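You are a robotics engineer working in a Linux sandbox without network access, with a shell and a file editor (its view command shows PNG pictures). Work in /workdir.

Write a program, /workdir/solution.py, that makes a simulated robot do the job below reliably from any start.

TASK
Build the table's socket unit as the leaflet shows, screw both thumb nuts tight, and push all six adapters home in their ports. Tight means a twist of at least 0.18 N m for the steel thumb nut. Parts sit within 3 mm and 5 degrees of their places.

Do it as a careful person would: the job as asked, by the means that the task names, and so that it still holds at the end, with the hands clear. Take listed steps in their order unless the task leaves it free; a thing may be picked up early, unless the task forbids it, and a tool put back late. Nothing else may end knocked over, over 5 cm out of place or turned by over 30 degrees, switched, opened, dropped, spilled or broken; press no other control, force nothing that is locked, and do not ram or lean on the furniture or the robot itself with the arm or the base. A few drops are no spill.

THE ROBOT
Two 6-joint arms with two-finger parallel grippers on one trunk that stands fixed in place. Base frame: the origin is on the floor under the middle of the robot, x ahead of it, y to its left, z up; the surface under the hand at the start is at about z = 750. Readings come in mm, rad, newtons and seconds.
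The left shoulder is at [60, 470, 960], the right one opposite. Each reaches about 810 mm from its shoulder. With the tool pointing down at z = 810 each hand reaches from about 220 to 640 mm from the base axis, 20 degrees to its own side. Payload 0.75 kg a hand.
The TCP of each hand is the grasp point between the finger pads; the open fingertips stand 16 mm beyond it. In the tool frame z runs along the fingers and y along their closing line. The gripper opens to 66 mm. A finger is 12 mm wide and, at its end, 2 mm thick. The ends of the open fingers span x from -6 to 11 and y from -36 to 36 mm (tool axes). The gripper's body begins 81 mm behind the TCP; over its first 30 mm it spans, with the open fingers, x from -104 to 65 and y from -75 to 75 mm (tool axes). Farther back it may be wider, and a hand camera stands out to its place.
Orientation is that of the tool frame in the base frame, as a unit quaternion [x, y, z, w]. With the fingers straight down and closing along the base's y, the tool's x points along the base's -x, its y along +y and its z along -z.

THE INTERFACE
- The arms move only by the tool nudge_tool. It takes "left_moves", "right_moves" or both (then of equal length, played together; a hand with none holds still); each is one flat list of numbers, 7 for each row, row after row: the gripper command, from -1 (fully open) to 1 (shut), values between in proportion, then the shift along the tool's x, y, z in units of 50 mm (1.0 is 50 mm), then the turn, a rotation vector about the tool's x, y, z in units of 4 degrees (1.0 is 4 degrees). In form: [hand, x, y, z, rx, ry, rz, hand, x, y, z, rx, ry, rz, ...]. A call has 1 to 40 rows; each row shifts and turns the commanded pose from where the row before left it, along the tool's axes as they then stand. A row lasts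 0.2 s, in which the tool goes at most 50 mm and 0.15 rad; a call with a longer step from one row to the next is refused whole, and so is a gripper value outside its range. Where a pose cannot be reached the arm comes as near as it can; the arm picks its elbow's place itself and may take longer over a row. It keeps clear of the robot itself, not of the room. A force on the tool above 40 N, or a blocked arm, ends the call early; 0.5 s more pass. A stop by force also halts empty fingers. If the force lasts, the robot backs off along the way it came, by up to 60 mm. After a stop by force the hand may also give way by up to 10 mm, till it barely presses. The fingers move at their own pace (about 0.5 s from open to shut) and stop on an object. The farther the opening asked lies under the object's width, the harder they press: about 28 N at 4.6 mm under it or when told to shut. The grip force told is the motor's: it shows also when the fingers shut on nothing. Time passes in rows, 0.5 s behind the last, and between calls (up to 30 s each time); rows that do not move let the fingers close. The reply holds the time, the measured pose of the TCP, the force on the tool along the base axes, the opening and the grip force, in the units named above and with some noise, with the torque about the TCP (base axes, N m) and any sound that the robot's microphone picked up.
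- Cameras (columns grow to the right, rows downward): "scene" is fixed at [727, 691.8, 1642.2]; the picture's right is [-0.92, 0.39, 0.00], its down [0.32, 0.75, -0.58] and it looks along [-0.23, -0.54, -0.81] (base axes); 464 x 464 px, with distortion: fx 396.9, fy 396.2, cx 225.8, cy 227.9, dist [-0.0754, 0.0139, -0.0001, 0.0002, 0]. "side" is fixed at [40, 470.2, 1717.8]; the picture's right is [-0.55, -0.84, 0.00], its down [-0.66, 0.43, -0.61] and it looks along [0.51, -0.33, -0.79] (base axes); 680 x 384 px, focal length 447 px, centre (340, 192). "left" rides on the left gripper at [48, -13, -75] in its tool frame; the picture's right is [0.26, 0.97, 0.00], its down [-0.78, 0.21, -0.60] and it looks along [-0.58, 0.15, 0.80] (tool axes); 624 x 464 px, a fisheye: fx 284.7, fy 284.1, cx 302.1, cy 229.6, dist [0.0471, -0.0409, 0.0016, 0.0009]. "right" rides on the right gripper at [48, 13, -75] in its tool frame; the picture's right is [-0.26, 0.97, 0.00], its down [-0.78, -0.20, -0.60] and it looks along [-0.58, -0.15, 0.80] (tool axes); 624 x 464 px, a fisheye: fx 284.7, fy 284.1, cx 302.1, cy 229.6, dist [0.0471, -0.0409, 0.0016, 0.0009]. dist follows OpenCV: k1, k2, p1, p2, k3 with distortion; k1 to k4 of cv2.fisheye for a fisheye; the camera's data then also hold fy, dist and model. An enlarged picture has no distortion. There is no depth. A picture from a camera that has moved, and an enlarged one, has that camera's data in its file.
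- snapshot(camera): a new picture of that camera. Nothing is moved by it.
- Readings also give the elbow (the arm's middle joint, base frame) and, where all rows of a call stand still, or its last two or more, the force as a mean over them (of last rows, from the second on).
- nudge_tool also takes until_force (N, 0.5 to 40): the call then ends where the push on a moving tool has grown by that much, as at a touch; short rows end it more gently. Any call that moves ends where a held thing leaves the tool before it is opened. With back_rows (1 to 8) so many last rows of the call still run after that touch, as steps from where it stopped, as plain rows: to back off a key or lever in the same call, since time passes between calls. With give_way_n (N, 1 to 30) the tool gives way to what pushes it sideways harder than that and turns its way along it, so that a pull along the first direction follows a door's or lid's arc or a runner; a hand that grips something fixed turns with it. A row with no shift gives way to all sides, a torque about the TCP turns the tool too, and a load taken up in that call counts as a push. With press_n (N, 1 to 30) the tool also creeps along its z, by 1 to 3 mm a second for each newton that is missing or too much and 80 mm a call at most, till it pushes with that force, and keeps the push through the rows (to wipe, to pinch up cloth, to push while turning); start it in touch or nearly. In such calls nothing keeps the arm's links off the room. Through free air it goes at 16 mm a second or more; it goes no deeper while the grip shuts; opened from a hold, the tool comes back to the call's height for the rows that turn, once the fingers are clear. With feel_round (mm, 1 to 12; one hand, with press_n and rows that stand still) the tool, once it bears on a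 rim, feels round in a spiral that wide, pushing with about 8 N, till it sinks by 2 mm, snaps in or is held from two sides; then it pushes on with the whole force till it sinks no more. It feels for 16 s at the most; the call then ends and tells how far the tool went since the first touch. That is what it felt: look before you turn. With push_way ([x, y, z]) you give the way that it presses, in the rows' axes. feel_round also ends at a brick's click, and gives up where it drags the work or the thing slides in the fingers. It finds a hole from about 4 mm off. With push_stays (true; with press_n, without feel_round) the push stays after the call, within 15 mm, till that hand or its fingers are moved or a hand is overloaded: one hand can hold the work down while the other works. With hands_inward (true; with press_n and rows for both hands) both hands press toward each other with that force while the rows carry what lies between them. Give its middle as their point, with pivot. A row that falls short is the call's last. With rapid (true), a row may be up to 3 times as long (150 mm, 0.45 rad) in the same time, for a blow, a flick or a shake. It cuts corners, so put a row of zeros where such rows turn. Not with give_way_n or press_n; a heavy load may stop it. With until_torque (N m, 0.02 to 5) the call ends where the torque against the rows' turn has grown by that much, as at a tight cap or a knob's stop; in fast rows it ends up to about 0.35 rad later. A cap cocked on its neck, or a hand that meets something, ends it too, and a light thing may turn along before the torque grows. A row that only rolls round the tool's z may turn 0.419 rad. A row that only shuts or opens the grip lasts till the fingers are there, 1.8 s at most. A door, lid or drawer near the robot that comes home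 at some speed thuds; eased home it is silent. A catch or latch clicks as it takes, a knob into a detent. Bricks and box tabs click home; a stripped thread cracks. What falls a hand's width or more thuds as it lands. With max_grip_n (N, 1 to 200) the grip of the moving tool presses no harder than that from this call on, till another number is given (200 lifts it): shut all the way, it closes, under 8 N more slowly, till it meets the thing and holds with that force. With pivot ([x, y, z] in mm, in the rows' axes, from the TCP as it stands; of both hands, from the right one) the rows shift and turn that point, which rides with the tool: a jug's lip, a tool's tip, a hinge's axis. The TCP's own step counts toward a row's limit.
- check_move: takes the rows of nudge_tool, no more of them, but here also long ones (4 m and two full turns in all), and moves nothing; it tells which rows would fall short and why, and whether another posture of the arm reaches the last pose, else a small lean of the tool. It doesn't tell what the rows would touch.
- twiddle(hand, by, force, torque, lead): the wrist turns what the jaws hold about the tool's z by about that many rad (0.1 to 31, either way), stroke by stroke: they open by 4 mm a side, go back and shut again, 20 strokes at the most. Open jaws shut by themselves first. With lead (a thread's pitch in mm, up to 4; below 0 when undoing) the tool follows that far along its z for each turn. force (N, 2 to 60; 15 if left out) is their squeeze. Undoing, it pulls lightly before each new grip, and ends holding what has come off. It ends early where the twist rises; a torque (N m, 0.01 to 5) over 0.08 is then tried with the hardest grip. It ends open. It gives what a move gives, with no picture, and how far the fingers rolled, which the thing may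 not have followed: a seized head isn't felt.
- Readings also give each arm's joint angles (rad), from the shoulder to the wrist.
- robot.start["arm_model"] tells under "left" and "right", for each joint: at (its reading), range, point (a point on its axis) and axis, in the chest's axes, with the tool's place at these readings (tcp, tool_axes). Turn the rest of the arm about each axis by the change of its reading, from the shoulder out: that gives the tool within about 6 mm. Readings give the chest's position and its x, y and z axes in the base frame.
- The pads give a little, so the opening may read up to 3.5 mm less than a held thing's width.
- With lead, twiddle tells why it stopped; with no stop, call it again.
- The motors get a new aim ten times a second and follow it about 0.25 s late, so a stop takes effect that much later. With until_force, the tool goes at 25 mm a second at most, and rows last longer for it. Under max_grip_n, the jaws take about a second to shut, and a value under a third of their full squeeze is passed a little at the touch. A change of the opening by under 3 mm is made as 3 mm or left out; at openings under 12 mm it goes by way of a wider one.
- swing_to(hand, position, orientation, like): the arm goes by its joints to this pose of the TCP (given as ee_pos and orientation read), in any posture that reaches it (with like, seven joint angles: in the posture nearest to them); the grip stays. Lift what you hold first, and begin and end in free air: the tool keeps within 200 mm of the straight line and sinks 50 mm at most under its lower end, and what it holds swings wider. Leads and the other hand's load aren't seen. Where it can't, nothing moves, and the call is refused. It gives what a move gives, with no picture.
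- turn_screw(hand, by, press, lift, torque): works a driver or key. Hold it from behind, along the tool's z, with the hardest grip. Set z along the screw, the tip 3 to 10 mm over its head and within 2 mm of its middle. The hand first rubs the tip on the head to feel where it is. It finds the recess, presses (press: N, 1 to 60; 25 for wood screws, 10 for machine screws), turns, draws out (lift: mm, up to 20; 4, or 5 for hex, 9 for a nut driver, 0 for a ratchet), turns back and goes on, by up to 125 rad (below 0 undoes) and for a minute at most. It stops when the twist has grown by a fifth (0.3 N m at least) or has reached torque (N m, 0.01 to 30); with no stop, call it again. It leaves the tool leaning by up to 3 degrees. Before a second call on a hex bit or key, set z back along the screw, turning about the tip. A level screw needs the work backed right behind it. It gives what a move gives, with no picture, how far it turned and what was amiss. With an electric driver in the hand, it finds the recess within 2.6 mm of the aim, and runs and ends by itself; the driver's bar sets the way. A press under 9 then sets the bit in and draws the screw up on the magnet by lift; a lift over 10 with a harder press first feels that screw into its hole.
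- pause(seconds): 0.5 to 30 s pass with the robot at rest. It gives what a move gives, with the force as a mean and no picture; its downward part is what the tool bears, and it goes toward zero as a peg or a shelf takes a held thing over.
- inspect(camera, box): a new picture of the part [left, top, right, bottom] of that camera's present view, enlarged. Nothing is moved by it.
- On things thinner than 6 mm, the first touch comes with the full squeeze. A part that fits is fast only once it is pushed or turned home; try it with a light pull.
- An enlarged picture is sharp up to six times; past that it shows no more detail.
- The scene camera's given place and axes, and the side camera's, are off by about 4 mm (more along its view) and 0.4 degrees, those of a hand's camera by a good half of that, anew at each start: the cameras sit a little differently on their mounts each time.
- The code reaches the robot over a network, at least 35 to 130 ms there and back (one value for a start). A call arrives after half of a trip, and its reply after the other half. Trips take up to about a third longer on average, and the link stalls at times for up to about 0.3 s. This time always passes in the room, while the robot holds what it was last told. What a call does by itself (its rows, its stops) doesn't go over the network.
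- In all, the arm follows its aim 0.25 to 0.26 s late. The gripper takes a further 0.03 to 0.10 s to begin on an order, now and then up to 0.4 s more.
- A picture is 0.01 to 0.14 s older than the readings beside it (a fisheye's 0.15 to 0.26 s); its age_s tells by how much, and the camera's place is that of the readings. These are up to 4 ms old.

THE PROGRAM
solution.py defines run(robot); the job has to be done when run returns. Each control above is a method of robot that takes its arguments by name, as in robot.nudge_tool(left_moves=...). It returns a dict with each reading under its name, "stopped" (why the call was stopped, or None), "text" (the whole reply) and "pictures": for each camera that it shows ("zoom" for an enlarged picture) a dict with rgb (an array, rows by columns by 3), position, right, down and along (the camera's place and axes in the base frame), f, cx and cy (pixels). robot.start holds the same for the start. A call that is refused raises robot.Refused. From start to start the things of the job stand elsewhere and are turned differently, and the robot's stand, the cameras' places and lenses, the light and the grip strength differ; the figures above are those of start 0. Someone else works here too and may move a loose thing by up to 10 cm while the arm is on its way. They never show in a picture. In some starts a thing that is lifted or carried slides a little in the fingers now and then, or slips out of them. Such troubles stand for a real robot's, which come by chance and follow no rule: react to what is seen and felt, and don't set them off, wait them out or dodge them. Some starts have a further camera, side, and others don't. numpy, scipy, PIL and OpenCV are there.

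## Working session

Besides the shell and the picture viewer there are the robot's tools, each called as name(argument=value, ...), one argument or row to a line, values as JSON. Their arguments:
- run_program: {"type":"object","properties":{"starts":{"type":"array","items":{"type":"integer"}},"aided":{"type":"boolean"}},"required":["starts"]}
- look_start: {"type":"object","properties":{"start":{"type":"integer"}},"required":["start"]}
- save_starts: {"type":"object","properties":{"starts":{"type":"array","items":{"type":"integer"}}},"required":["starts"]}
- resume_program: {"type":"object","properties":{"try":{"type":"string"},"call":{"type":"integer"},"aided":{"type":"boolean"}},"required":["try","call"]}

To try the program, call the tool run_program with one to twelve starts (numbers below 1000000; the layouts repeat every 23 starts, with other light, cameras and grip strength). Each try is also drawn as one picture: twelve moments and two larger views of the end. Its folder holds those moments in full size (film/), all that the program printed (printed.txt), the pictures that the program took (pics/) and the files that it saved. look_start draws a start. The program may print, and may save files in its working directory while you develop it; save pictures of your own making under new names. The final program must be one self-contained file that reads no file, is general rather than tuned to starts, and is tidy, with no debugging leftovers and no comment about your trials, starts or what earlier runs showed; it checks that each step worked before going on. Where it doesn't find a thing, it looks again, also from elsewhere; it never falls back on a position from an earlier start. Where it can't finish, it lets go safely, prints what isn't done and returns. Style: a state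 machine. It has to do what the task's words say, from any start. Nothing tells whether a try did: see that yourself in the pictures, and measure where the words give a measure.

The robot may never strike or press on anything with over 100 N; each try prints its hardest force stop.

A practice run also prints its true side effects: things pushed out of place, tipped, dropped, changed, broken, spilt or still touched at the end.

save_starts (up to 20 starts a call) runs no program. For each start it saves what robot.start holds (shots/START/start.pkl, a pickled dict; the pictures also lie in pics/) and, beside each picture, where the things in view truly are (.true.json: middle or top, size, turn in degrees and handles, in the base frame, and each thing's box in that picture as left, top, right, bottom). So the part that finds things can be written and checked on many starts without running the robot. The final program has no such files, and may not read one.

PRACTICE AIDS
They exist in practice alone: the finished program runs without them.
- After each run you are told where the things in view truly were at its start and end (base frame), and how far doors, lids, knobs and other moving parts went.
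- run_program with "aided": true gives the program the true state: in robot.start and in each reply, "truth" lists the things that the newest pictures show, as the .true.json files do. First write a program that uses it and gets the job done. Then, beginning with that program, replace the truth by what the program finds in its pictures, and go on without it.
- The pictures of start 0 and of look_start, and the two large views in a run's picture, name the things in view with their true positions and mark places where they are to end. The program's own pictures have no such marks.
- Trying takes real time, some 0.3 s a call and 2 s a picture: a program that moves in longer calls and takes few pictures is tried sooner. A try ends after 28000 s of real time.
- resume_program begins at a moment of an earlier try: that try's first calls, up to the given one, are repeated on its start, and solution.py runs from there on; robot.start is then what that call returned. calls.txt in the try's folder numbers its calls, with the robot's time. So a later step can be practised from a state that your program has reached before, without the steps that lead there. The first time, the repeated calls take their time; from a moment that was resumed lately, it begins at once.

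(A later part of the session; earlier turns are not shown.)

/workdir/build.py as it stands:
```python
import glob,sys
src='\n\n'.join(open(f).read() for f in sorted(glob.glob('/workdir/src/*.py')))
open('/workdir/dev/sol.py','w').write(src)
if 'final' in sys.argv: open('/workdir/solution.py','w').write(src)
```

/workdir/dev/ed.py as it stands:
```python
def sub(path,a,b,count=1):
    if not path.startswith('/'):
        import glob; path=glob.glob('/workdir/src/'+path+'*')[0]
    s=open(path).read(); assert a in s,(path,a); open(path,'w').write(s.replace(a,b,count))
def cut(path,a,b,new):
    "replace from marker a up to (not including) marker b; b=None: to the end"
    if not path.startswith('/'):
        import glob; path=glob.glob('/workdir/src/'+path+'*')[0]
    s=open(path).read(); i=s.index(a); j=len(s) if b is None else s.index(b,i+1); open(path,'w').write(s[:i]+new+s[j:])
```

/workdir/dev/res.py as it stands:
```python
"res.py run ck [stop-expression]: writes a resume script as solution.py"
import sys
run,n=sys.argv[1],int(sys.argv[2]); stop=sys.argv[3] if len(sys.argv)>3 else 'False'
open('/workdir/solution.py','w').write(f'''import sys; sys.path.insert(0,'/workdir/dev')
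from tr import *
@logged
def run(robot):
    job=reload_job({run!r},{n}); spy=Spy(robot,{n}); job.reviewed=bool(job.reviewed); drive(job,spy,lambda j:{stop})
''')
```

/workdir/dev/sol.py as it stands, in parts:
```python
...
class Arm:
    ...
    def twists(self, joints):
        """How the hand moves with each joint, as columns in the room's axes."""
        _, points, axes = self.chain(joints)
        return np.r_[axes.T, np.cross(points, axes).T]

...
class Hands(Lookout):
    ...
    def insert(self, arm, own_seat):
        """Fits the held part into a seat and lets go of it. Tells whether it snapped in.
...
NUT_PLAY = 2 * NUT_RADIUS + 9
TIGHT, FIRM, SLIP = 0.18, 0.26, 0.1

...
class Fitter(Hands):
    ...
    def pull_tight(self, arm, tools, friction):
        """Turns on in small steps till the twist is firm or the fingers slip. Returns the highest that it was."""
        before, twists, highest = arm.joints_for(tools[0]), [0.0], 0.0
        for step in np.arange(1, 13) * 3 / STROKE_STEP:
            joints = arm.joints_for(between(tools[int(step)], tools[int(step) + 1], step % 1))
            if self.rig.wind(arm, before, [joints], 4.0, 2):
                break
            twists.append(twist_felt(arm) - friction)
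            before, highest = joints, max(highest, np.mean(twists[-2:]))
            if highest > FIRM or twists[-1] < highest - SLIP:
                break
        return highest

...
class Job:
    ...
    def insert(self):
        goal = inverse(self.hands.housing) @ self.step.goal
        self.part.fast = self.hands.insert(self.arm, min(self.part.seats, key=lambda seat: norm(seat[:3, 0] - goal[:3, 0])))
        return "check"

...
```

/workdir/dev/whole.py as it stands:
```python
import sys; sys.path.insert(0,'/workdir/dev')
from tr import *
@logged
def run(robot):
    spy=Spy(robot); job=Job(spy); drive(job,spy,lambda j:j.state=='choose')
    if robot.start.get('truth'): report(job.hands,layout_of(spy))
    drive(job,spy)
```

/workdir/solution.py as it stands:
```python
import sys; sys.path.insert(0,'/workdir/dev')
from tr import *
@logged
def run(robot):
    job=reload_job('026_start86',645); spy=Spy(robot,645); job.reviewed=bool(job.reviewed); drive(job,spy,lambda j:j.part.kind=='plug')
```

```bash
cd /workdir; python3 dev/lg.py 029 -crept -shut | cut -c1-110 | head -150
```

```text
== 029_start86
0 [645] TIGHTEN right nut
0 strokes right 13 tilt 0 z 813.5
1144.3 #0 housing [0.2 -0.1 0.1] r[0 0 0.0]
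1154.2 stroke 12 err [-2.1 -1.6 -3] lag 0.6 tw 9 w 24.3 F [2 2 7]
1165 stroke 12 err [-1.4 -1.8 -0.8] lag -0.1 tw 6 w 24.3 F [1 0 8]
1175.7 stroke 12 err [0 -0.2 0.1] lag 0.2 tw 7 w 24.3 F [1 -1 8]
1185.5 stroke 12 err [0.9 0.7 -1.1] lag 0 tw 1 w 24.3 F [-4 -4 7]
1195.4 stroke 12 err [0.4 0.2 -1.2] lag 0.3 tw 5 w 24.3 F [0 0 7]
1205.3 stroke 12 err [0.5 0.1 -0.5] lag 0.3 tw 8 w 24.3 F [-6 -5 7]
1215.1 stroke 12 err [0.9 0.4 0] lag 0.2 tw 7 w 24.3 F [-8 -7 6]
1225.5 stroke 12 err [2.4 1.6 -2] lag 0 tw 7 w 24.3 F [12 8 6]
1236.3 stroke 12 err [2.2 1.1 -0.5] lag 0.1 tw 9 w 24.3 F [11 7 8]
1246.6 stroke 12 err [0.8 0.5 -1.7] lag 0.3 tw 5 w 24.3 F [-4 -3 4]
1257.2 stroke 12 err [-1.3 -1.4 -1.5] lag -0.3 tw 6 w 23.9 F [8 6 10]
1266.8 stroke 12 err [0.5 0.4 -0.8] lag 0.6 tw 6 w 24.3 F [-4 -3 7]
1276.7 stroke 12 err [0.6 0.1 -1.5] lag 0.2 tw 5 w 24.3 F [-11 -9 5]
1287.9 stroke 12 err [0.1 -0.6 0.3] lag 0.2 tw 7 w 23.9 F [-8 -6 9]
1297.4 stroke 12 err [0.4 -0.2 -2.2] lag 0.3 tw 7 w 24.3 F [4 2 6]
1306.9 stroke 12 err [-1.3 -1.2 -2.7] lag 0.1 tw 4 w 23.9 F [-8 -7 5]
1317.9 stroke 12 err [-1 -1.7 -1.4] lag 0.1 tw 3 w 23.9 F [-4 -3 10]
1327.8 stroke 12 err [-0.2 -0.6 -1.3] lag 0.1 tw 4 w 24.3 F [0 0 5]
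1337.2 stroke 12 err [0.4 -0.5 -0.4] lag 0 tw 2 w 24.3 F [-15 -11 6]
1347.5 stroke 12 err [1.9 1 1.1] lag 0.2 tw 6 w 24.3 F [4 3 11]
1357.7 stroke 12 err [1.8 0.6 -2.6] lag 0.3 tw 9 w 24.3 F [4 4 4]
1368 stroke 12 err [1.5 1 -1.4] lag 0 tw 5 w 24.3 F [-2 -2 4]
1377.7 stroke 12 err [1.1 0.6 -2] lag 0.3 tw 3 w 24.3 F [-6 -5 3]
1389.1 stroke 12 err [0.3 -0.5 -1.3] lag 0.3 tw 12 w 24.3 F [-7 -7 6]
1397 ! nudge_tool stop: the torque grew by the amount asked; the commanded pose is now the measured one
1397 stroke 12 err [0.4 -0.7 0] lag 74.7 tw -14 w 24.3 F [3 3 2]
1403.2 stroke 1 err [-1 0.9 -2.1] lag 0.8 tw 17 w 24.7 F [-12 -9 4]
1404.4 stroke 1 err [-0.9 1 -2.2] lag 0.7 tw 15 w 24.7 F [-7 -6 5]
1405.6 stroke 1 err [-1.1 1.3 -2.5] lag 0.4 tw 4 w 24.3 F [-3 -2 6]
1405.6 PULL 10 friction 6
1411.2 ! nudge_tool stop: the torque grew by the amount asked; the commanded pose is now the measured one
1411.2 stroke 12 err [-0.6 1.1 -3.4] lag 73.5 tw -17 w 24.3 F [3 3 0]
1417.5 stroke 1 err [0.5 -0.7 -0.5] lag 1.1 tw 16 w 24.7 F [3 2 4]
1418.7 stroke 1 err [0.3 -0.4 -0.5] lag 0.7 tw 17 w 24.7 F [1 0 5]
1419.9 stroke 1 err [0.1 -0.2 -0.6] lag 0.3 tw 10 w 24.7 F [-7 -5 4]
1421.2 stroke 1 err [0.1 0.1 -0.7] lag 0.4 tw 8 w 24.3 F [-9 -6 4]
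1422.4 stroke 1 err [0.1 0.1 -0.8] lag 1 tw 18 w 24.3 F [-6 -4 4]
1423.6 stroke 1 err [0.3 -0.3 -0.9] lag 1.4 tw 36 w 24.3 F [7 5 6]
1424.8 stroke 1 err [0.5 -0.8 -1] lag 2 tw 33 w 24.3 F [10 6 6]
1424.8 PULL 28 friction 6
1431.2 stroke 1 err [0.4 -0.8 1.5] lag 0.9 tw 18 w 24.7 F [4 2 9]
1432.5 stroke 1 err [0.5 -0.9 1.3] lag 0.7 tw 19 w 24.7 F [-6 -5 8]
1433.7 stroke 1 err [0.7 -1 0.8] lag 0.4 tw 12 w 24.7 F [-10 -7 8]
1434.9 stroke 1 err [0.7 -1.2 0.7] lag -0.1 tw 7 w 24.3 F [5 3 9]
1434.9 PULL 12 friction 6
1440.9 stroke 1 err [-1.2 1.1 0.4] lag 1.1 tw 26 w 24.7 F [-1 -1 6]
1442.1 stroke 1 err [-1.1 1.3 0.6] lag 1.2 tw 18 w 24.7 F [5 3 8]
1443.3 stroke 1 err [-1.2 1.6 0.5] lag 0.7 tw 12 w 24.7 F [3 2 7]
1443.3 PULL 16 friction 6
1449.4 stroke 1 err [-1.3 0.6 -1.4] lag 1.2 tw 27 w 24.7 F [-3 -2 5]
1450.6 stroke 1 err [-1.6 0.9 -1.6] lag 1.1 tw 24 w 24.7 F [-4 -2 5]
1451.8 stroke 1 err [-1.8 1.3 -1.6] lag 1.1 tw 18 w 24.7 F [-2 -1 5]
1453 stroke 1 err [-1.9 1.6 -1.8] lag 0.6 tw 16 w 24.3 F [-2 -1 5]
1454.2 stroke 1 err [-1.8 1.7 -1.9] lag 0.7 tw 13 w 24.3 F [4 4 5]
1454.2 PULL 19 friction 6
1460.5 stroke 1 err [0.7 -1.3 1.5] lag 1.1 tw 23 w 24.7 F [-6 -4 8]
1461.7 stroke 1 err [0.7 -1.4 1.3] lag 1.1 tw 21 w 24.7 F [-7 -5 8]
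1462.9 stroke 1 err [0.6 -1.4 1.1] lag 0.4 tw 12 w 24.7 F [-11 -8 7]
1464.2 stroke 1 err [0.6 -1.6 0.8] lag -0.1 tw 2 w 24.3 F [-12 -9 7]
1464.2 PULL 16 friction 6
1470.2 stroke 1 err [-1 0.3 0.9] lag 1.1 tw 25 w 24.7 F [-2 -3 8]
1471.4 stroke 1 err [-0.8 0.2 0.8] lag 1.2 tw 22 w 24.7 F [-3 -3 9]
1472.7 stroke 1 err [-0.7 0.3 0.5] lag 0.7 tw 15 w 24.7 F [-2 -2 10]
1473.9 stroke 1 err [-0.7 0.2 0.1] lag 0.4 tw 6 w 24.7 F [8 5 9]
1473.9 PULL 18 friction 6
1480.1 stroke 1 err [-0.4 -0.5 -1.2] lag 1.3 tw 28 w 24.7 F [-6 -4 4]
1481.3 stroke 1 err [-0.3 -0.3 -1.3] lag 1.2 tw 22 w 24.7 F [-4 -3 4]
1482.5 stroke 1 err [-0.6 -0.1 -1.3] lag 1 tw 20 w 24.7 F [-4 -3 5]
1483.8 stroke 1 err [-0.6 0 -1.4] lag 0.5 tw 13 w 24.7 F [-5 -3 4]
1483.8 PULL 19 friction 6
1490 stroke 1 err [0.3 -0.7 1.8] lag 1.4 tw 28 w 24.7 F [-7 -5 7]
1491.2 stroke 1 err [0.4 -0.7 1.6] lag 0.7 tw 18 w 24.7 F [2 1 8]
1492.5 stroke 1 err [0.4 -0.6 1.4] lag 0.8 tw 17 w 24.7 F [-6 -4 7]
1493.7 stroke 1 err [0.4 -0.6 1.1] lag 0.3 tw 12 w 24.7 F [-6 -5 8]
1493.7 PULL 17 friction 6
1500 stroke 1 err [0.5 -0.2 1.1] lag 1.2 tw 26 w 24.7 F [2 1 7]
1501.2 stroke 1 err [0.4 0 1] lag 0.6 tw 19 w 24.7 F [4 2 7]
1502.4 stroke 1 err [0.3 0.1 0.8] lag 0.3 tw 18 w 24.7 F [-10 -7 6]
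1503.6 stroke 1 err [0.1 0.1 0.7] lag 0.4 tw 9 w 24.7 F [-11 -8 6]
1503.6 PULL 16 friction 6
1509.9 stroke 1 err [0.1 -0.3 1.3] lag 0.8 tw 25 w 24.7 F [2 1 10]
1511.3 stroke 1 err [0.4 -0.5 0.9] lag 0.7 tw 24 w 25.1 F [6 4 12]
1512.5 stroke 1 err [0.5 -0.6 0.4] lag 0.3 tw 7 w 24.7 F [0 0 10]
1512.5 PULL 18 friction 6
1518.5 stroke 1 err [0.4 -0.9 -1] lag 1.6 tw 30 w 24.7 F [4 3 8]
1519.8 stroke 1 err [0.3 -0.8 -1.2] lag 1.1 tw 22 w 24.7 F [6 4 8]
1521 stroke 1 err [0.1 -0.7 -1.3] lag 0.7 tw 20 w 24.7 F [5 3 7]
1522.2 stroke 1 err [0 -0.4 -1.8] lag 0.3 tw 12 w 24.7 F [11 7 8]
1522.2 PULL 20 friction 6
1527 [852] CHECK right nut
1527 #1 housing [0 0 0.2] r[0 0.0 -0.0]
1527 #2 height -0.2 T[516 -143 801] y-50 t0
1527 [854] TAKE left nut right w26 1H>0L to [320 0]
1537.8 #3 left nut sup 0.86 n 89 moved [-0.2 -0.7 0.1] [-0.1 0 -14.1] T[420 -340 766] y-90 t0
1546.1 #4 load sup 0.59 n 81 change [-1.3 1 0.3] r[0.2 -0.3 -0.0] w 24.3 T[417 -340 811] y-90 t2
1546.1 #5 load sup 0.66 n 79 change [-0.5 -0.2 0.6] r[0.5 -1.8 0.0] w 24.3 T[418 -340 811] y-90 t2
1546.1 [864] LAY_DOWN left nut right w26 3H>3H to [320 0]
1552.8 #6 load sup 0.68 n 82 change [0.8 0.3 -1.2] r[0.5 2.3 -0.0] w 24.3 T[321 -3 807] y-74 t2
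1557 press 4 at [320 3 748] F [2 3 10]
1561.8 [872] TAKE left nut left w26 0L>0L to [513 148]
1572 #7 left nut sup 0.83 n 94 moved [0.2 3.1 0.5] [-0.1 0.4 2.8] T[323 1 758] y-75 t0
1580.2 #8 load sup 0.52 n 80 change [0.2 0.1 -0.4] r[0.0 0.1 0] w 24.3 T[322 3 800] y-74 t1
1580.2 #9 load sup 0.58 n 80 change [0.4 -0.1 -0.5] r[-0.1 0.6 0] w 24.3 T[322 3 801] y-74 t1
1580.2 [883] INSERT left nut left w26 1L>1L to [513 148]
1585.8 #10 load sup 0.82 n 82 change [-0.3 0.1 0.3] r[-0.1 -0.4 0] w 24.3 T[516 140 849] y-166 t1
1588.5 #11 load sup 0.81 n 81 change [0 0 -0.1] r[0.0 -0.0 0] w 24.3 T[516 141 831] y-166 t1
1588.5 #12 housing [-0.3 -0.5 -0.4] r[-0.0 0.0 -0.0]
1588.5 seat rel [0.6 0.2 30.2] r[-0.0 -0.2 0.1]
1596 press 3 rel [-0.5 -0.9 12.4] r[0.1 0.1 -0.1] F [-9 6 2]
1597.8 press 4 rel [-0.1 -0.8 5.9] r[0.0 0.0 -0.2] F [5 -3 4]
1599.6 press 4 rel [-0.1 -0.5 5.6] r[0.1 0.1 -0.2] F [8 -5 15]
1599.6 #13 load sup 0.75 n 80 change [-0.1 0.1 0] r[0.0 0.1 0] w 24.3 T[515 142 807] y-167 t0
1599.6 #14 housing [0 -0.2 -0.4] r[-0.0 0.0 -0.0]
1599.6 seat rel [-0.2 -0.1 5.7] r[0.0 0.3 -0.3]
1604.8 [902] CHECK left nut
1604.8 #15 housing [0.1 -0.1 0.3] r[-0.0 -0.0 0]
1604.8 #16 height 4.8 T[516 142 807] y-166 t0
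1604.8 [904] TIGHTEN left nut
1604.8 strokes left 13 tilt 0 z 813.4
1608.4 #17 housing [-0.6 -0.4 -0.1] r[-0.0 0.0 0.0]
1617.1 stroke 12 err [0 -1 0.1] lag 0.3 tw 5 w 24.7 F [1 -1 9]
1626.5 stroke 12 err [-0.1 -0.8 0.5] lag 0.3 tw 0 w 25.1 F [4 -4 8]
1636.2 stroke 12 err [1.2 1.1 -2] lag 0.6 tw 7 w 24.7 F [2 -1 3]
1645.6 stroke 12 err [-1 -1.2 2.1] lag 0.1 tw 4 w 24.7 F [-4 3 10]
1655.1 stroke 12 err [-0.1 -0.4 1.6] lag 0.5 tw 6 w 24.7 F [-14 9 7]
1664.5 stroke 12 err [-1.3 -1.6 1.6] lag -0.1 tw 13 w 25.1 F [-10 7 8]
1674 stroke 12 err [0.9 0.6 -0.4] lag 0 tw 0 w 25.1 F [-4 3 7]
1684.2 stroke 12 err [1.4 1.4 -4] lag 0.3 tw 7 w 24.3 F [-9 7 0]
1694.5 stroke 12 err [-1.6 -2 3.2] lag 0.1 tw -2 w 24.7 F [6 -5 14]
1705.2 stroke 12 err [-0.6 -1.1 -0.4] lag 0 tw 9 w 24.7 F [-7 4 8]
1714.6 stroke 12 err [0.4 -0.4 -2.9] lag 0.3 tw 6 w 24.7 F [2 -2 6]
1724.4 stroke 12 err [-1 -2 1.8] lag 0.1 tw 3 w 24.7 F [9 -7 12]
1735.5 stroke 12 err [-1 -1.7 2.5] lag -0.1 tw 11 w 24.7 F [-9 7 8]
1746.2 stroke 12 err [-0.3 -0.8 -0.3] lag 0.2 tw 3 w 24.3 F [2 -3 8]
1756 stroke 12 err [-0.2 -1.1 0] lag 0.2 tw 2 w 24.3 F [10 -9 9]
1766 stroke 12 err [-0.2 -1.7 1] lag 0.4 tw 11 w 24.3 F [-4 2 9]
1776.3 stroke 12 err [-0.7 -2.4 2.2] lag 0.3 tw 11 w 24.3 F [-6 4 11]
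1787.3 stroke 12 err [-0.3 -1.9 3.5] lag 0.4 tw 10 w 24.3 F [-4 3 11]
1798.3 stroke 12 err [0.6 -0.4 0.7] lag 0.6 tw 4 w 23.9 F [-2 2 8]
1809 stroke 12 err [2.4 1.7 -2.3] lag 0.4 tw 0 w 23.9 F [3 -3 4]
1819.4 stroke 12 err [0.6 -0.2 0.8] lag 0.1 tw 1 w 24.3 F [-13 8 6]
1828.9 stroke 12 err [1.4 0.5 -0.8] lag 0.1 tw 0 w 23.9 F [12 -8 8]
1838.2 stroke 12 err [1.3 0.7 0.1] lag 0.2 tw 0 w 23.9 F [5 -2 8]
1848 stroke 12 err [-0.2 -1.5 1.8] lag -0.1 tw -1 w 24.3 F [6 -5 11]
1856.3 ! nudge_tool stop: the torque grew by the amount asked; the commanded pose is now the measured one
1856.3 stroke 12 err [0.2 0.1 0.3] lag 50.8 tw -21 w 24.3 F [-1 2 1]
```

```bash
cd /workdir; python3 dev/lg.py 029 1856 -crept -shut | cut -c1-110 | head -30; cat > /tmp/e7.py <<'EOF'
import sys; sys.path.insert(0,'/workdir/dev')
from ed import *
sub('85','''        """Turns on in small steps till the twist is firm or the fingers slip. Returns the highest that it was."""
''','''        """Turns on in small steps, over a whole ridge of the knurl, till the twist is firm. Returns its highest."""
''')
sub('85','if highest > FIRM or twists[-1] < highest - SLIP:','if highest > FIRM:')
sub('85','TIGHT, FIRM, SLIP = 0.18, 0.26, 0.1','TIGHT, FIRM = 0.18, 0.25')
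sub('85','np.arange(1, 13) * 3','np.arange(1, 12) * 3')
EOF
python3 /tmp/e7.py; python3 build.py; cp dev/whole.py solution.py
```

```text
== 029_start86
1856.3 ! nudge_tool stop: the torque grew by the amount asked; the commanded pose is now the measured one
1856.3 stroke 12 err [0.2 0.1 0.3] lag 50.8 tw -21 w 24.3 F [-1 2 1]
1863.3 stroke 1 err [-1 0.9 -0.3] lag 0.4 tw 10 w 24.3 F [-9 7 7]
1864.5 stroke 1 err [-1 1 -0.5] lag 0.7 tw 16 w 24.3 F [-10 7 7]
1865.7 stroke 1 err [-1.1 1.3 -0.6] lag 1.2 tw 27 w 24.3 F [-4 2 7]
1866.9 stroke 1 err [-1.1 1.3 -0.9] lag 1.6 tw 25 w 24.3 F [-2 1 7]
1868.1 stroke 1 err [-1 1.4 -1.1] lag 2.1 tw 32 w 24.3 F [-14 9 8]
1869.3 stroke 1 err [-1.2 1.7 -1.2] lag 2.5 tw 35 w 24.3 F [-9 6 7]
1869.3 PULL 29 friction 4
1875.6 stroke 1 err [-0.8 0.9 -1.5] lag 0.4 tw 1 w 24.3 F [10 -6 10]
1877 stroke 1 err [-1.2 1.4 -1.5] lag 0.8 tw 13 w 24.3 F [-12 9 5]
1878.2 stroke 1 err [-0.8 1.1 -1.7] lag 1.1 tw 13 w 24.3 F [8 -5 9]
1879.4 stroke 1 err [-0.9 1.1 -1.9] lag 1.6 tw 19 w 24.3 F [1 -1 7]
1880.7 stroke 1 err [-1 1.5 -1.8] lag 2 tw 32 w 24.3 F [-10 7 4]
1882 stroke 1 err [-0.8 1.5 -2] lag 2 tw 28 w 24.3 F [7 -5 7]
1883.3 stroke 1 err [-0.8 1.9 -2.3] lag 2.1 tw 26 w 24.3 F [7 -4 8]
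1884.5 stroke 1 err [-0.9 2.1 -2.6] lag 2 tw 28 w 24.3 F [6 -4 8]
1885.7 stroke 1 err [-0.5 2.8 -2.5] lag 0.9 tw 12 w 24.3 F [-3 3 6]
1885.7 PULL 26 friction 4
1890.5 [1033] CHECK left nut
1890.5 #18 housing [0 0 0.3] r[0.0 0 -0.0]
1890.5 #19 height -0.5 T[516 142 801] y170 t0
1890.5 [1035] stop plan
real 754 s
```

run_program(
  starts=[92,93,94,95,96,97,98,99,100,101,102,103],
  aided=true,
)

```text
start 92: the program ran to its end; ended at 968 s after 539 calls; force stops 0; side effects: none; picture: runs/030_start92/film.png
truly, at the start (base frame, mm): switch module middle [385.0, 196.0, 772.0], turned -82.0 degrees; mains module middle [420.0, 395.0, 776.0], turned -90.0 degrees; mains module middle [707.0, 337.0, 771.0], turned 57.0 degrees; data module middle [600.0, 410.0, 776.0], turned -90.0 degrees; video module middle [380.0, 91.0, 771.0], turned -82.0 degrees; network module middle [786.0, 457.0, 771.0], turned 148.0 degrees; audio module middle [600.0, 355.0, 776.0], turned -90.0 degrees; socket hood middle [610.0, 58.0, 760.0], turned -88.0 degrees; charger middle [693.0, -234.0, 761.0], turned -162.0 degrees; charger middle [708.0, -343.0, 761.0], turned 84.0 degrees; memory stick middle [500.0, -205.0, 790.0], turned -90.0 degrees; video receiver middle [555.0, -295.0, 795.0], turned -90.0 degrees; network adapter middle [605.0, -295.0, 788.0], turned -90.0 degrees; audio receiver middle [555.0, -205.0, 786.0], turned -90.0 degrees; steel thumb nut middle [456.0, -369.0, 758.0], turned 175.0 degrees; steel thumb nut middle [420.0, -290.0, 766.0], turned -90.0 degrees
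truly, at the end (base frame, mm): switch module middle [515.0, 160.0, 780.0], turned 90.0 degrees; mains module middle [515.0, 121.0, 779.0], turned 90.0 degrees; mains module middle [515.0, 72.0, 779.0], turned 90.0 degrees; data module middle [515.0, 32.0, 779.0], turned -90.0 degrees; video module middle [515.0, 2.0, 779.0], turned -90.0 degrees; network module middle [515.0, -29.0, 779.0], turned -90.0 degrees; audio module middle [515.0, -61.0, 779.0], turned 90.0 degrees; socket hood middle [329.0, 101.0, 760.0], turned 88.0 degrees; charger middle [693.0, -234.0, 761.0], turned -162.0 degrees; charger middle [708.0, -343.0, 761.0], turned 84.0 degrees; memory stick middle [500.0, -205.0, 790.0], turned -90.0 degrees; video receiver middle [555.0, -295.0, 795.0], turned -90.0 degrees; network adapter middle [605.0, -295.0, 788.0], turned -90.0 degrees; audio receiver middle [555.0, -205.0, 786.0], turned -90.0 degrees; steel thumb nut middle [456.0, -369.0, 758.0], turned 175.0 degrees; steel thumb nut middle [420.0, -290.0, 766.0], turned -90.0 degrees

start 93: the program ran to its end; ended at 1778 s after 1042 calls; force stops 0; side effects: none; picture: runs/030_start93/film.png
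truly, at the start (base frame, mm): switch module middle [680.0, 240.0, 772.0], turned 35.0 degrees; mains module middle [420.0, 245.0, 776.0], turned -90.0 degrees; mains module middle [574.0, 324.0, 771.0], turned -91.0 degrees; data module middle [600.0, 260.0, 776.0], turned -90.0 degrees; video module middle [702.0, 161.0, 771.0], turned 110.0 degrees; network module middle [746.0, 251.0, 771.0], turned 48.0 degrees; audio module middle [600.0, 205.0, 776.0], turned -90.0 degrees; socket hood middle [616.0, -76.0, 760.0], turned -89.0 degrees; charger middle [378.0, -133.0, 761.0], turned -69.0 degrees; charger middle [367.0, -481.0, 765.0], turned 9.0 degrees; memory stick middle [500.0, -355.0, 790.0], turned -90.0 degrees; video receiver middle [555.0, -445.0, 795.0], turned -90.0 degrees; network adapter middle [605.0, -445.0, 788.0], turned -90.0 degrees; audio receiver middle [555.0, -355.0, 786.0], turned -90.0 degrees; steel thumb nut middle [583.0, -527.0, 758.0], turned -127.0 degrees; steel thumb nut middle [420.0, -440.0, 766.0], turned -90.0 degrees
truly, at the end (base frame, mm): switch module middle [516.0, 11.0, 780.0], turned 90.0 degrees; mains module middle [516.0, -29.0, 779.0], turned -90.0 degrees; mains module middle [515.0, -78.0, 779.0], turned -90.0 degrees; data module middle [515.0, -118.0, 779.0], turned -90.0 degrees; video module middle [515.0, -149.0, 779.0], turned 90.0 degrees; network module middle [515.0, -180.0, 779.0], turned -90.0 degrees; audio module middle [515.0, -210.0, 779.0], turned -90.0 degrees; socket hood middle [515.0, -100.0, 783.0], turned -90.0 degrees; charger middle [516.0, -29.0, 812.0], turned 90.0 degrees; charger middle [515.0, -79.0, 812.0], turned 90.0 degrees; memory stick middle [515.0, -118.0, 816.0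], turned -90.0 degrees; video receiver middle [515.0, -148.0, 821.0], turned -90.0 degrees; network adapter middle [515.0, -180.0, 814.0], turned -90.0 degrees; audio receiver middle [515.0, -210.0, 811.0], turned -91.0 degrees; steel thumb nut middle [516.0, 43.0, 801.0], turned 176.0 degrees; steel thumb nut middle [515.0, -242.0, 801.0], turned 84.0 degrees

start 94: the program ran to its end; ended at 1669 s after 997 calls; force stops 0; side effects: none; picture: runs/030_start94/film.png
truly, at the start (base frame, mm): switch module middle [751.0, 377.0, 772.0], turned -169.0 degrees; mains module middle [420.0, 445.0, 776.0], turned -90.0 degrees; mains module middle [510.0, 355.0, 776.0], turned -90.0 degrees; data module middle [600.0, 460.0, 776.0], turned -90.0 degrees; video module middle [383.0, 207.0, 771.0], turned -134.0 degrees; network module middle [722.0, 457.0, 771.0], turned -62.0 degrees; audio module middle [600.0, 405.0, 776.0], turned -90.0 degrees; socket hood middle [613.0, 101.0, 760.0], turned -88.0 degrees; charger middle [411.0, -196.0, 769.0], turned 119.0 degrees; charger middle [378.0, 33.0, 761.0], turned 60.0 degrees; memory stick middle [483.0, -167.0, 790.0], turned -88.0 degrees; video receiver middle [542.0, -254.0, 795.0], turned -88.0 degrees; network adapter middle [592.0, -252.0, 788.0], turned -88.0 degrees; audio receiver middle [538.0, -164.0, 786.0], turned -88.0 degrees; steel thumb nut middle [454.0, -317.0, 763.0], turned 6.0 degrees; steel thumb nut middle [407.0, -255.0, 766.0], turned -88.0 degrees
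truly, at the end (base frame, mm): switch module middle [513.0, 210.0, 780.0], turned 90.0 degrees; mains module middle [514.0, 170.0, 779.0], turned 90.0 degrees; mains module middle [513.0, 121.0, 779.0], turned -90.0 degrees; data module middle [513.0, 82.0, 779.0], turned -90.0 degrees; video module middle [514.0, 51.0, 779.0], turned -90.0 degrees; network module middle [513.0, 20.0, 779.0], turned 90.0 degrees; audio module middle [513.0, -11.0, 779.0], turned -90.0 degrees; socket hood middle [513.0, 100.0, 783.0], turned -90.0 degrees; charger middle [514.0, 171.0, 812.0], turned 90.0 degrees; charger middle [513.0, 121.0, 813.0], turned 90.0 degrees; memory stick middle [513.0, 82.0, 815.0], turned -90.0 degrees; video receiver middle [320.0, -242.0, 755.0], turned -111.0 degrees; network adapter middle [591.0, -252.0, 788.0], turned -88.0 degrees; audio receiver middle [538.0, -164.0, 786.0], turned -88.0 degrees; steel thumb nut middle [514.0, 242.0, 801.0], turned -65.0 degrees; steel thumb nut middle [513.0, -43.0, 801.0], turned -98.0 degrees

start 95: the program ran to its end; ended at 1716 s after 1051 calls; force stops 0; side effects: none; picture: runs/030_start95/film.png
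truly, at the start (base frame, mm): switch module middle [689.0, 311.0, 772.0], turned -43.0 degrees; mains module middle [420.0, 345.0, 776.0], turned -90.0 degrees; mains module middle [756.0, 264.0, 771.0], turned 98.0 degrees; data module middle [600.0, 360.0, 776.0], turned -90.0 degrees; video module middle [687.0, 417.0, 771.0], turned -165.0 degrees; network module middle [389.0, 79.0, 771.0], turned 11.0 degrees; audio module middle [600.0, 305.0, 776.0], turned -90.0 degrees; socket hood middle [612.0, -12.0, 760.0], turned -88.0 degrees; charger middle [729.0, -301.0, 761.0], turned -171.0 degrees; charger middle [393.0, -160.0, 761.0], turned -177.0 degrees; memory stick middle [504.0, -258.0, 790.0], turned -91.0 degrees; video receiver middle [558.0, -349.0, 795.0], turned -91.0 degrees; network adapter middle [608.0, -350.0, 788.0], turned -91.0 degrees; audio receiver middle [559.0, -259.0, 786.0], turned -91.0 degrees; steel thumb nut middle [420.0, -94.0, 758.0], turned -42.0 degrees; steel thumb nut middle [423.0, -342.0, 766.0], turned -91.0 degrees
truly, at the end (base frame, mm): switch module middle [516.0, 110.0, 780.0], turned -90.0 degrees; mains module middle [515.0, 70.0, 779.0], turned 90.0 degrees; mains module middle [516.0, 21.0, 779.0], turned 91.0 degrees; data module middle [515.0, -19.0, 779.0], turned -90.0 degrees; video module middle [516.0, -50.0, 779.0], turned 90.0 degrees; network module middle [516.0, -80.0, 779.0], turned 90.0 degrees; audio module middle [515.0, -111.0, 779.0], turned -90.0 degrees; socket hood middle [515.0, -1.0, 783.0], turned -90.0 degrees; charger middle [515.0, 70.0, 812.0], turned 90.0 degrees; charger middle [516.0, 21.0, 812.0], turned 91.0 degrees; memory stick middle [515.0, -19.0, 816.0], turned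 -88.0 degrees; video receiver middle [516.0, -50.0, 821.0], turned -90.0 degrees; network adapter middle [516.0, -81.0, 813.0], turned -90.0 degrees; audio receiver middle [515.0, -111.0, 811.0], turned -91.0 degrees; steel thumb nut middle [516.0, -143.0, 801.0], turned -144.0 degrees; steel thumb nut middle [516.0, 142.0, 801.0], turned 158.0 degrees

start 96: the program ran to its end; ended at 4665 s after 2298 calls; force stops 0; side effects: none; picture: runs/030_start96/film.png
truly, at the start (base frame, mm): switch module middle [472.0, 45.0, 772.0], turned -88.0 degrees; mains module middle [470.0, 245.0, 776.0], turned -90.0 degrees; mains module middle [593.0, 317.0, 771.0], turned 93.0 degrees; data module middle [650.0, 260.0, 776.0], turned -90.0 degrees; video module middle [470.0, 150.0, 776.0], turned -90.0 degrees; network module middle [493.0, 318.0, 771.0], turned -14.0 degrees; audio module middle [650.0, 205.0, 776.0], turned -90.0 degrees; socket hood middle [669.0, -75.0, 760.0], turned -89.0 degrees; charger middle [435.0, -506.0, 761.0], turned 12.0 degrees; charger middle [423.0, -313.0, 766.0], turned -2.0 degrees; memory stick middle [550.0, -355.0, 790.0], turned -90.0 degrees; video receiver middle [605.0, -445.0, 795.0], turned -90.0 degrees; network adapter middle [655.0, -445.0, 788.0], turned -90.0 degrees; audio receiver middle [605.0, -355.0, 786.0], turned -90.0 degrees; steel thumb nut middle [428.0, -245.0, 758.0], turned 147.0 degrees; steel thumb nut middle [470.0, -440.0, 766.0], turned -90.0 degrees
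truly, at the end (base frame, mm): switch module middle [565.0, 10.0, 780.0], turned -90.0 degrees; mains module middle [565.0, -30.0, 779.0], turned -91.0 degrees; mains module middle [564.0, -79.0, 779.0], turned 90.0 degrees; data module middle [564.0, -118.0, 779.0], turned -91.0 degrees; video module middle [563.0, -149.0, 779.0], turned -90.0 degrees; network module middle [563.0, -180.0, 779.0], turned 89.0 degrees; audio module middle [563.0, -211.0, 779.0], turned -91.0 degrees; socket hood middle [563.0, -101.0, 783.0], turned -91.0 degrees; charger middle [565.0, -30.0, 811.0], turned 89.0 degrees; charger middle [564.0, -79.0, 812.0], turned 90.0 degrees; memory stick middle [564.0, -118.0, 815.0], turned -91.0 degrees; video receiver middle [563.0, -150.0, 820.0], turned -90.0 degrees; network adapter middle [325.0, -226.0, 776.0], turned 9.0 degrees; audio receiver middle [604.0, -355.0, 786.0], turned -90.0 degrees; steel thumb nut middle [563.0, -243.0, 801.0], turned 89.0 degrees; steel thumb nut middle [565.0, 42.0, 801.0], turned -167.0 degrees

start 97: the program ran to its end; ended at 1724 s after 1050 calls; force stops 0; side effects: none; picture: runs/030_start97/film.png
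truly, at the start (base frame, mm): switch module middle [388.0, 52.0, 772.0], turned 61.0 degrees; mains module middle [420.0, 345.0, 776.0], turned -90.0 degrees; mains module middle [510.0, 255.0, 776.0], turned -90.0 degrees; data module middle [600.0, 360.0, 776.0], turned -90.0 degrees; video module middle [404.0, -40.0, 771.0], turned -166.0 degrees; network module middle [724.0, 264.0, 771.0], turned -38.0 degrees; audio module middle [600.0, 305.0, 776.0], turned -90.0 degrees; socket hood middle [618.0, 1.0, 760.0], turned -89.0 degrees; charger middle [562.0, -176.0, 771.0], turned -179.0 degrees; charger middle [401.0, -145.0, 761.0], turned -161.0 degrees; memory stick middle [505.0, -262.0, 790.0], turned -95.0 degrees; video receiver middle [552.0, -356.0, 795.0], turned -95.0 degrees; network adapter middle [602.0, -360.0, 788.0], turned -95.0 degrees; audio receiver middle [560.0, -266.0, 786.0], turned -95.0 degrees; steel thumb nut middle [392.0, -253.0, 766.0], turned -109.0 degrees; steel thumb nut middle [418.0, -340.0, 766.0], turned -95.0 degrees
truly, at the end (base frame, mm): switch module middle [515.0, 110.0, 780.0], turned 90.0 degrees; mains module middle [514.0, 70.0, 779.0], turned 89.0 degrees; mains module middle [514.0, 22.0, 779.0], turned -91.0 degrees; data module middle [514.0, -18.0, 779.0], turned -91.0 degrees; video module middle [513.0, -49.0, 779.0], turned -91.0 degrees; network module middle [513.0, -80.0, 779.0], turned -91.0 degrees; audio module middle [513.0, -111.0, 779.0], turned -90.0 degrees; socket hood middle [514.0, -1.0, 783.0], turned -91.0 degrees; charger middle [514.0, 71.0, 812.0], turned 89.0 degrees; charger middle [514.0, 21.0, 812.0], turned 89.0 degrees; memory stick middle [514.0, -19.0, 816.0],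 turned -90.0 degrees; video receiver middle [513.0, -49.0, 821.0], turned -90.0 degrees; network adapter middle [513.0, -80.0, 814.0], turned -91.0 degrees; audio receiver middle [513.0, -111.0, 811.0], turned -91.0 degrees; steel thumb nut middle [513.0, -142.0, 801.0], turned 136.0 degrees; steel thumb nut middle [515.0, 142.0, 801.0], turned 139.0 degrees

start 98: the program ran to its end; ended at 1687 s after 1024 calls; force stops 0; side effects: none; picture: runs/030_start98/film.png
truly, at the start (base frame, mm): switch module middle [755.0, 321.0, 772.0], turned 166.0 degrees; mains module middle [420.0, 345.0, 776.0], turned -90.0 degrees; mains module middle [510.0, 255.0, 776.0], turned -90.0 degrees; data module middle [600.0, 360.0, 776.0], turned -90.0 degrees; video module middle [373.0, 48.0, 771.0], turned -65.0 degrees; network module middle [771.0, 384.0, 771.0], turned -100.0 degrees; audio module middle [600.0, 305.0, 776.0], turned -90.0 degrees; socket hood middle [615.0, 0.0, 760.0], turned -90.0 degrees; charger middle [431.0, -60.0, 761.0], turned 76.0 degrees; charger middle [424.0, -166.0, 761.0], turned 158.0 degrees; memory stick middle [501.0, -269.0, 790.0], turned -86.0 degrees; video receiver middle [562.0, -355.0, 795.0], turned -86.0 degrees; network adapter middle [612.0, -352.0, 788.0], turned -86.0 degrees; audio receiver middle [556.0, -265.0, 786.0], turned -86.0 degrees; steel thumb nut middle [682.0, -321.0, 758.0], turned 105.0 degrees; steel thumb nut middle [427.0, -360.0, 766.0], turned -86.0 degrees
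truly, at the end (base frame, mm): switch module middle [515.0, 110.0, 780.0], turned 89.0 degrees; mains module middle [515.0, 70.0, 779.0], turned 90.0 degrees; mains module middle [514.0, 21.0, 779.0], turned -90.0 degrees; data module middle [514.0, -18.0, 779.0], turned -90.0 degrees; video module middle [514.0, -50.0, 779.0], turned -90.0 degrees; network module middle [514.0, -81.0, 779.0], turned -90.0 degrees; audio module middle [514.0, -111.0, 779.0], turned -90.0 degrees; socket hood middle [514.0, -1.0, 783.0], turned -90.0 degrees; charger middle [515.0, 71.0, 812.0], turned 90.0 degrees; charger middle [514.0, 21.0, 812.0], turned 90.0 degrees; memory stick middle [514.0, -19.0, 815.0], turned -90.0 degrees; video receiver middle [514.0, -49.0, 821.0], turned -90.0 degrees; network adapter middle [514.0, -81.0, 814.0], turned -91.0 degrees; audio receiver middle [514.0, -111.0, 811.0], turned -91.0 degrees; steel thumb nut middle [515.0, 142.0, 801.0], turned 173.0 degrees; steel thumb nut middle [513.0, -143.0, 801.0], turned -64.0 degrees

start 99: the program ran to its end; ended at 1254 s after 778 calls; force stops 0; side effects: none; picture: runs/030_start99/film.png
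truly, at the start (base frame, mm): switch module middle [724.0, 253.0, 772.0], turned -34.0 degrees; mains module middle [420.0, 345.0, 776.0], turned -90.0 degrees; mains module middle [510.0, 255.0, 776.0], turned -90.0 degrees; data module middle [600.0, 360.0, 776.0], turned -90.0 degrees; video module middle [370.0, 68.0, 771.0], turned -85.0 degrees; network module middle [724.0, 390.0, 771.0], turned 54.0 degrees; audio module middle [600.0, 305.0, 776.0], turned -90.0 degrees; socket hood middle [610.0, -1.0, 760.0], turned -91.0 degrees; charger middle [579.0, -183.0, 767.0], turned -178.0 degrees; charger middle [744.0, -365.0, 761.0], turned -17.0 degrees; memory stick middle [500.0, -255.0, 790.0], turned -90.0 degrees; video receiver middle [555.0, -345.0, 795.0], turned -90.0 degrees; network adapter middle [605.0, -345.0, 788.0], turned -90.0 degrees; audio receiver middle [555.0, -255.0, 786.0], turned -90.0 degrees; steel thumb nut middle [725.0, -273.0, 758.0], turned 92.0 degrees; steel thumb nut middle [420.0, -340.0, 766.0], turned -90.0 degrees
truly, at the end (base frame, mm): switch module middle [516.0, 110.0, 780.0], turned -90.0 degrees; mains module middle [516.0, 70.0, 779.0], turned 90.0 degrees; mains module middle [515.0, 21.0, 779.0], turned -90.0 degrees; data module middle [515.0, -19.0, 779.0], turned -90.0 degrees; video module middle [515.0, -49.0, 779.0], turned -90.0 degrees; network module middle [515.0, -80.0, 779.0], turned 90.0 degrees; audio module middle [515.0, -111.0, 779.0], turned -90.0 degrees; socket hood middle [516.0, 0.0, 783.0], turned -90.0 degrees; charger middle [281.0, -304.0, 761.0], turned 121.0 degrees; charger middle [744.0, -365.0, 761.0], turned -17.0 degrees; memory stick middle [500.0, -255.0, 790.0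], turned -90.0 degrees; video receiver middle [555.0, -345.0, 795.0], turned -90.0 degrees; network adapter middle [605.0, -345.0, 788.0], turned -90.0 degrees; audio receiver middle [555.0, -255.0, 786.0], turned -90.0 degrees; steel thumb nut middle [725.0, -273.0, 758.0], turned 92.0 degrees; steel thumb nut middle [515.0, -143.0, 801.0], turned 58.0 degrees

start 100: the program ran to its end; ended at 1594 s after 968 calls; force stops 0; side effects: none; picture: runs/030_start100/film.png
truly, at the start (base frame, mm): switch module middle [721.0, 353.0, 772.0], turned -127.0 degrees; mains module middle [420.0, 345.0, 776.0], turned -90.0 degrees; mains module middle [401.0, 161.0, 771.0], turned -161.0 degrees; data module middle [600.0, 360.0, 776.0], turned -90.0 degrees; video module middle [385.0, 424.0, 771.0], turned -101.0 degrees; network module middle [388.0, 25.0, 771.0], turned 135.0 degrees; audio module middle [600.0, 305.0, 776.0], turned -90.0 degrees; socket hood middle [616.0, 11.0, 760.0], turned -88.0 degrees; charger middle [686.0, -272.0, 761.0], turned 128.0 degrees; charger middle [440.0, -411.0, 764.0], turned -120.0 degrees; memory stick middle [476.0, -245.0, 790.0], turned -86.0 degrees; video receiver middle [538.0, -331.0, 795.0], turned -86.0 degrees; network adapter middle [588.0, -328.0, 788.0], turned -86.0 degrees; audio receiver middle [531.0, -241.0, 786.0], turned -86.0 degrees; steel thumb nut middle [384.0, -33.0, 758.0], turned 2.0 degrees; steel thumb nut middle [403.0, -336.0, 766.0], turned -86.0 degrees
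truly, at the end (base frame, mm): switch module middle [515.0, 110.0, 780.0], turned -90.0 degrees; mains module middle [515.0, 70.0, 779.0], turned 89.0 degrees; mains module middle [515.0, 21.0, 779.0], turned 90.0 degrees; data module middle [514.0, -19.0, 779.0], turned -91.0 degrees; video module middle [514.0, -49.0, 779.0], turned -91.0 degrees; network module middle [514.0, -80.0, 779.0], turned 90.0 degrees; audio module middle [513.0, -111.0, 779.0], turned -90.0 degrees; socket hood middle [514.0, -1.0, 783.0], turned -91.0 degrees; charger middle [515.0, 70.0, 812.0], turned 89.0 degrees; charger middle [515.0, 21.0, 812.0], turned 90.0 degrees; memory stick middle [514.0, -19.0, 815.0], turned -90.0 degrees; video receiver middle [514.0, -50.0, 821.0], turned -91.0 degrees; network adapter middle [514.0, -81.0, 814.0], turned -90.0 degrees; audio receiver middle [513.0, -111.0, 811.0], turned -90.0 degrees; steel thumb nut middle [514.0, -143.0, 801.0], turned 19.0 degrees; steel thumb nut middle [515.0, 142.0, 801.0], turned -9.0 degrees

start 101: the program ran to its end; ended at 1819 s after 1133 calls; force stops 0; side effects: none; picture: runs/030_start101/film.png
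truly, at the start (base frame, mm): switch module middle [419.0, -31.0, 772.0], turned 102.0 degrees; mains module middle [420.0, 245.0, 776.0], turned -90.0 degrees; mains module middle [510.0, 155.0, 776.0], turned -90.0 degrees; data module middle [600.0, 260.0, 776.0], turned -90.0 degrees; video module middle [420.0, 150.0, 776.0], turned -90.0 degrees; network module middle [587.0, 315.0, 771.0], turned -108.0 degrees; audio module middle [600.0, 205.0, 776.0], turned -90.0 degrees; socket hood middle [615.0, -100.0, 760.0], turned -90.0 degrees; charger middle [381.0, -322.0, 770.0], turned -103.0 degrees; charger middle [377.0, -211.0, 761.0], turned -131.0 degrees; memory stick middle [495.0, -364.0, 790.0], turned -90.0 degrees; video receiver middle [550.0, -454.0, 795.0], turned -90.0 degrees; network adapter middle [600.0, -454.0, 788.0], turned -90.0 degrees; audio receiver middle [550.0, -364.0, 786.0], turned -90.0 degrees; steel thumb nut middle [518.0, -301.0, 758.0], turned 5.0 degrees; steel thumb nut middle [415.0, -449.0, 766.0], turned -90.0 degrees
truly, at the end (base frame, mm): switch module middle [515.0, 12.0, 780.0], turned 90.0 degrees; mains module middle [515.0, -28.0, 779.0], turned -90.0 degrees; mains module middle [515.0, -77.0, 779.0], turned 90.0 degrees; data module middle [515.0, -117.0, 779.0], turned -90.0 degrees; video module middle [515.0, -148.0, 779.0], turned -90.0 degrees; network module middle [515.0, -179.0, 779.0], turned -90.0 degrees; audio module middle [515.0, -210.0, 779.0], turned -90.0 degrees; socket hood middle [515.0, -98.0, 783.0], turned -90.0 degrees; charger middle [515.0, -28.0, 812.0], turned 90.0 degrees; charger middle [515.0, -78.0, 812.0], turned 90.0 degrees; memory stick middle [515.0, -117.0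, 816.0], turned -90.0 degrees; video receiver middle [516.0, -148.0, 821.0], turned -90.0 degrees; network adapter middle [515.0, -179.0, 814.0], turned -90.0 degrees; audio receiver middle [515.0, -210.0, 811.0], turned -90.0 degrees; steel thumb nut middle [515.0, -241.0, 801.0], turned 167.0 degrees; steel thumb nut middle [515.0, 43.0, 801.0], turned -156.0 degrees

start 102: the program ran to its end; ended at 1598 s after 973 calls; force stops 0; side effects: none; picture: runs/030_start102/film.png
truly, at the start (base frame, mm): switch module middle [406.0, 38.0, 772.0], turned -167.0 degrees; mains module middle [430.0, 356.0, 776.0], turned -99.0 degrees; mains module middle [505.0, 253.0, 776.0], turned -99.0 degrees; data module middle [610.0, 344.0, 776.0], turned -99.0 degrees; video module middle [659.0, 403.0, 771.0], turned -154.0 degrees; network module middle [772.0, 282.0, 771.0], turned 85.0 degrees; audio module middle [602.0, 289.0, 776.0], turned -99.0 degrees; socket hood middle [623.0, 10.0, 760.0], turned -90.0 degrees; charger middle [450.0, -417.0, 764.0], turned -151.0 degrees; charger middle [378.0, -259.0, 768.0], turned -100.0 degrees; memory stick middle [497.0, -259.0, 790.0], turned -92.0 degrees; video receiver middle [549.0, -351.0, 795.0], turned -92.0 degrees; network adapter middle [599.0, -352.0, 788.0], turned -92.0 degrees; audio receiver middle [552.0, -261.0, 786.0], turned -92.0 degrees; steel thumb nut middle [431.0, -31.0, 758.0], turned 115.0 degrees; steel thumb nut middle [415.0, -342.0, 766.0], turned -92.0 degrees
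truly, at the end (base frame, mm): switch module middle [514.0, 109.0, 780.0], turned 90.0 degrees; mains module middle [515.0, 70.0, 779.0], turned 90.0 degrees; mains module middle [514.0, 21.0, 779.0], turned -90.0 degrees; data module middle [514.0, -19.0, 779.0], turned -90.0 degrees; video module middle [514.0, -49.0, 779.0], turned 90.0 degrees; network module middle [513.0, -81.0, 779.0], turned -90.0 degrees; audio module middle [513.0, -111.0, 779.0], turned -90.0 degrees; socket hood middle [514.0, -1.0, 783.0], turned -90.0 degrees; charger middle [515.0, 70.0, 812.0], turned 90.0 degrees; charger middle [514.0, 21.0, 812.0], turned 90.0 degrees; memory stick middle [514.0, -19.0, 815.0], turned -91.0 degrees; video receiver middle [514.0, -50.0, 821.0], turned -90.0 degrees; network adapter middle [513.0, -81.0, 813.0], turned -90.0 degrees; audio receiver middle [513.0, -111.0, 811.0], turned -91.0 degrees; steel thumb nut middle [515.0, 142.0, 801.0], turned 57.0 degrees; steel thumb nut middle [513.0, -143.0, 801.0], turned -108.0 degrees

start 103: the program ran to its end; ended at 1852 s after 1115 calls; force stops 0; side effects: none; picture: runs/030_start103/film.png
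truly, at the start (base frame, mm): switch module middle [405.0, 35.0, 772.0], turned 176.0 degrees; mains module middle [414.0, 358.0, 776.0], turned -93.0 degrees; mains module middle [748.0, 271.0, 771.0], turned 89.0 degrees; data module middle [594.0, 363.0, 776.0], turned -93.0 degrees; video module middle [409.0, 263.0, 776.0], turned -93.0 degrees; network module middle [575.0, 434.0, 771.0], turned -19.0 degrees; audio module middle [591.0, 308.0, 776.0], turned -93.0 degrees; socket hood middle [623.0, 6.0, 760.0], turned -90.0 degrees; charger middle [708.0, -303.0, 761.0], turned -3.0 degrees; charger middle [376.0, -201.0, 768.0], turned 167.0 degrees; memory stick middle [481.0, -243.0, 790.0], turned -84.0 degrees; video receiver middle [544.0, -327.0, 795.0], turned -84.0 degrees; network adapter middle [594.0, -322.0, 788.0], turned -84.0 degrees; audio receiver middle [535.0, -238.0, 786.0], turned -84.0 degrees; steel thumb nut middle [501.0, -413.0, 758.0], turned 166.0 degrees; steel thumb nut middle [410.0, -336.0, 766.0], turned -84.0 degrees
truly, at the end (base frame, mm): switch module middle [515.0, 111.0, 780.0], turned 90.0 degrees; mains module middle [516.0, 71.0, 779.0], turned 90.0 degrees; mains module middle [515.0, 22.0, 779.0], turned -90.0 degrees; data module middle [515.0, -18.0, 779.0], turned -90.0 degrees; video module middle [515.0, -49.0, 779.0], turned -90.0 degrees; network module middle [515.0, -80.0, 779.0], turned -90.0 degrees; audio module middle [515.0, -110.0, 779.0], turned -90.0 degrees; socket hood middle [515.0, 1.0, 783.0], turned -90.0 degrees; charger middle [516.0, 71.0, 812.0], turned 90.0 degrees; charger middle [515.0, 22.0, 812.0], turned 90.0 degrees; memory stick middle [515.0, -18.0, 816.0], turned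 -90.0 degrees; video receiver middle [516.0, -48.0, 821.0], turned -89.0 degrees; network adapter middle [515.0, -80.0, 813.0], turned -90.0 degrees; audio receiver middle [515.0, -111.0, 811.0], turned -90.0 degrees; steel thumb nut middle [515.0, -142.0, 801.0], turned -32.0 degrees; steel thumb nut middle [516.0, 142.0, 801.0], turned -38.0 degrees
```

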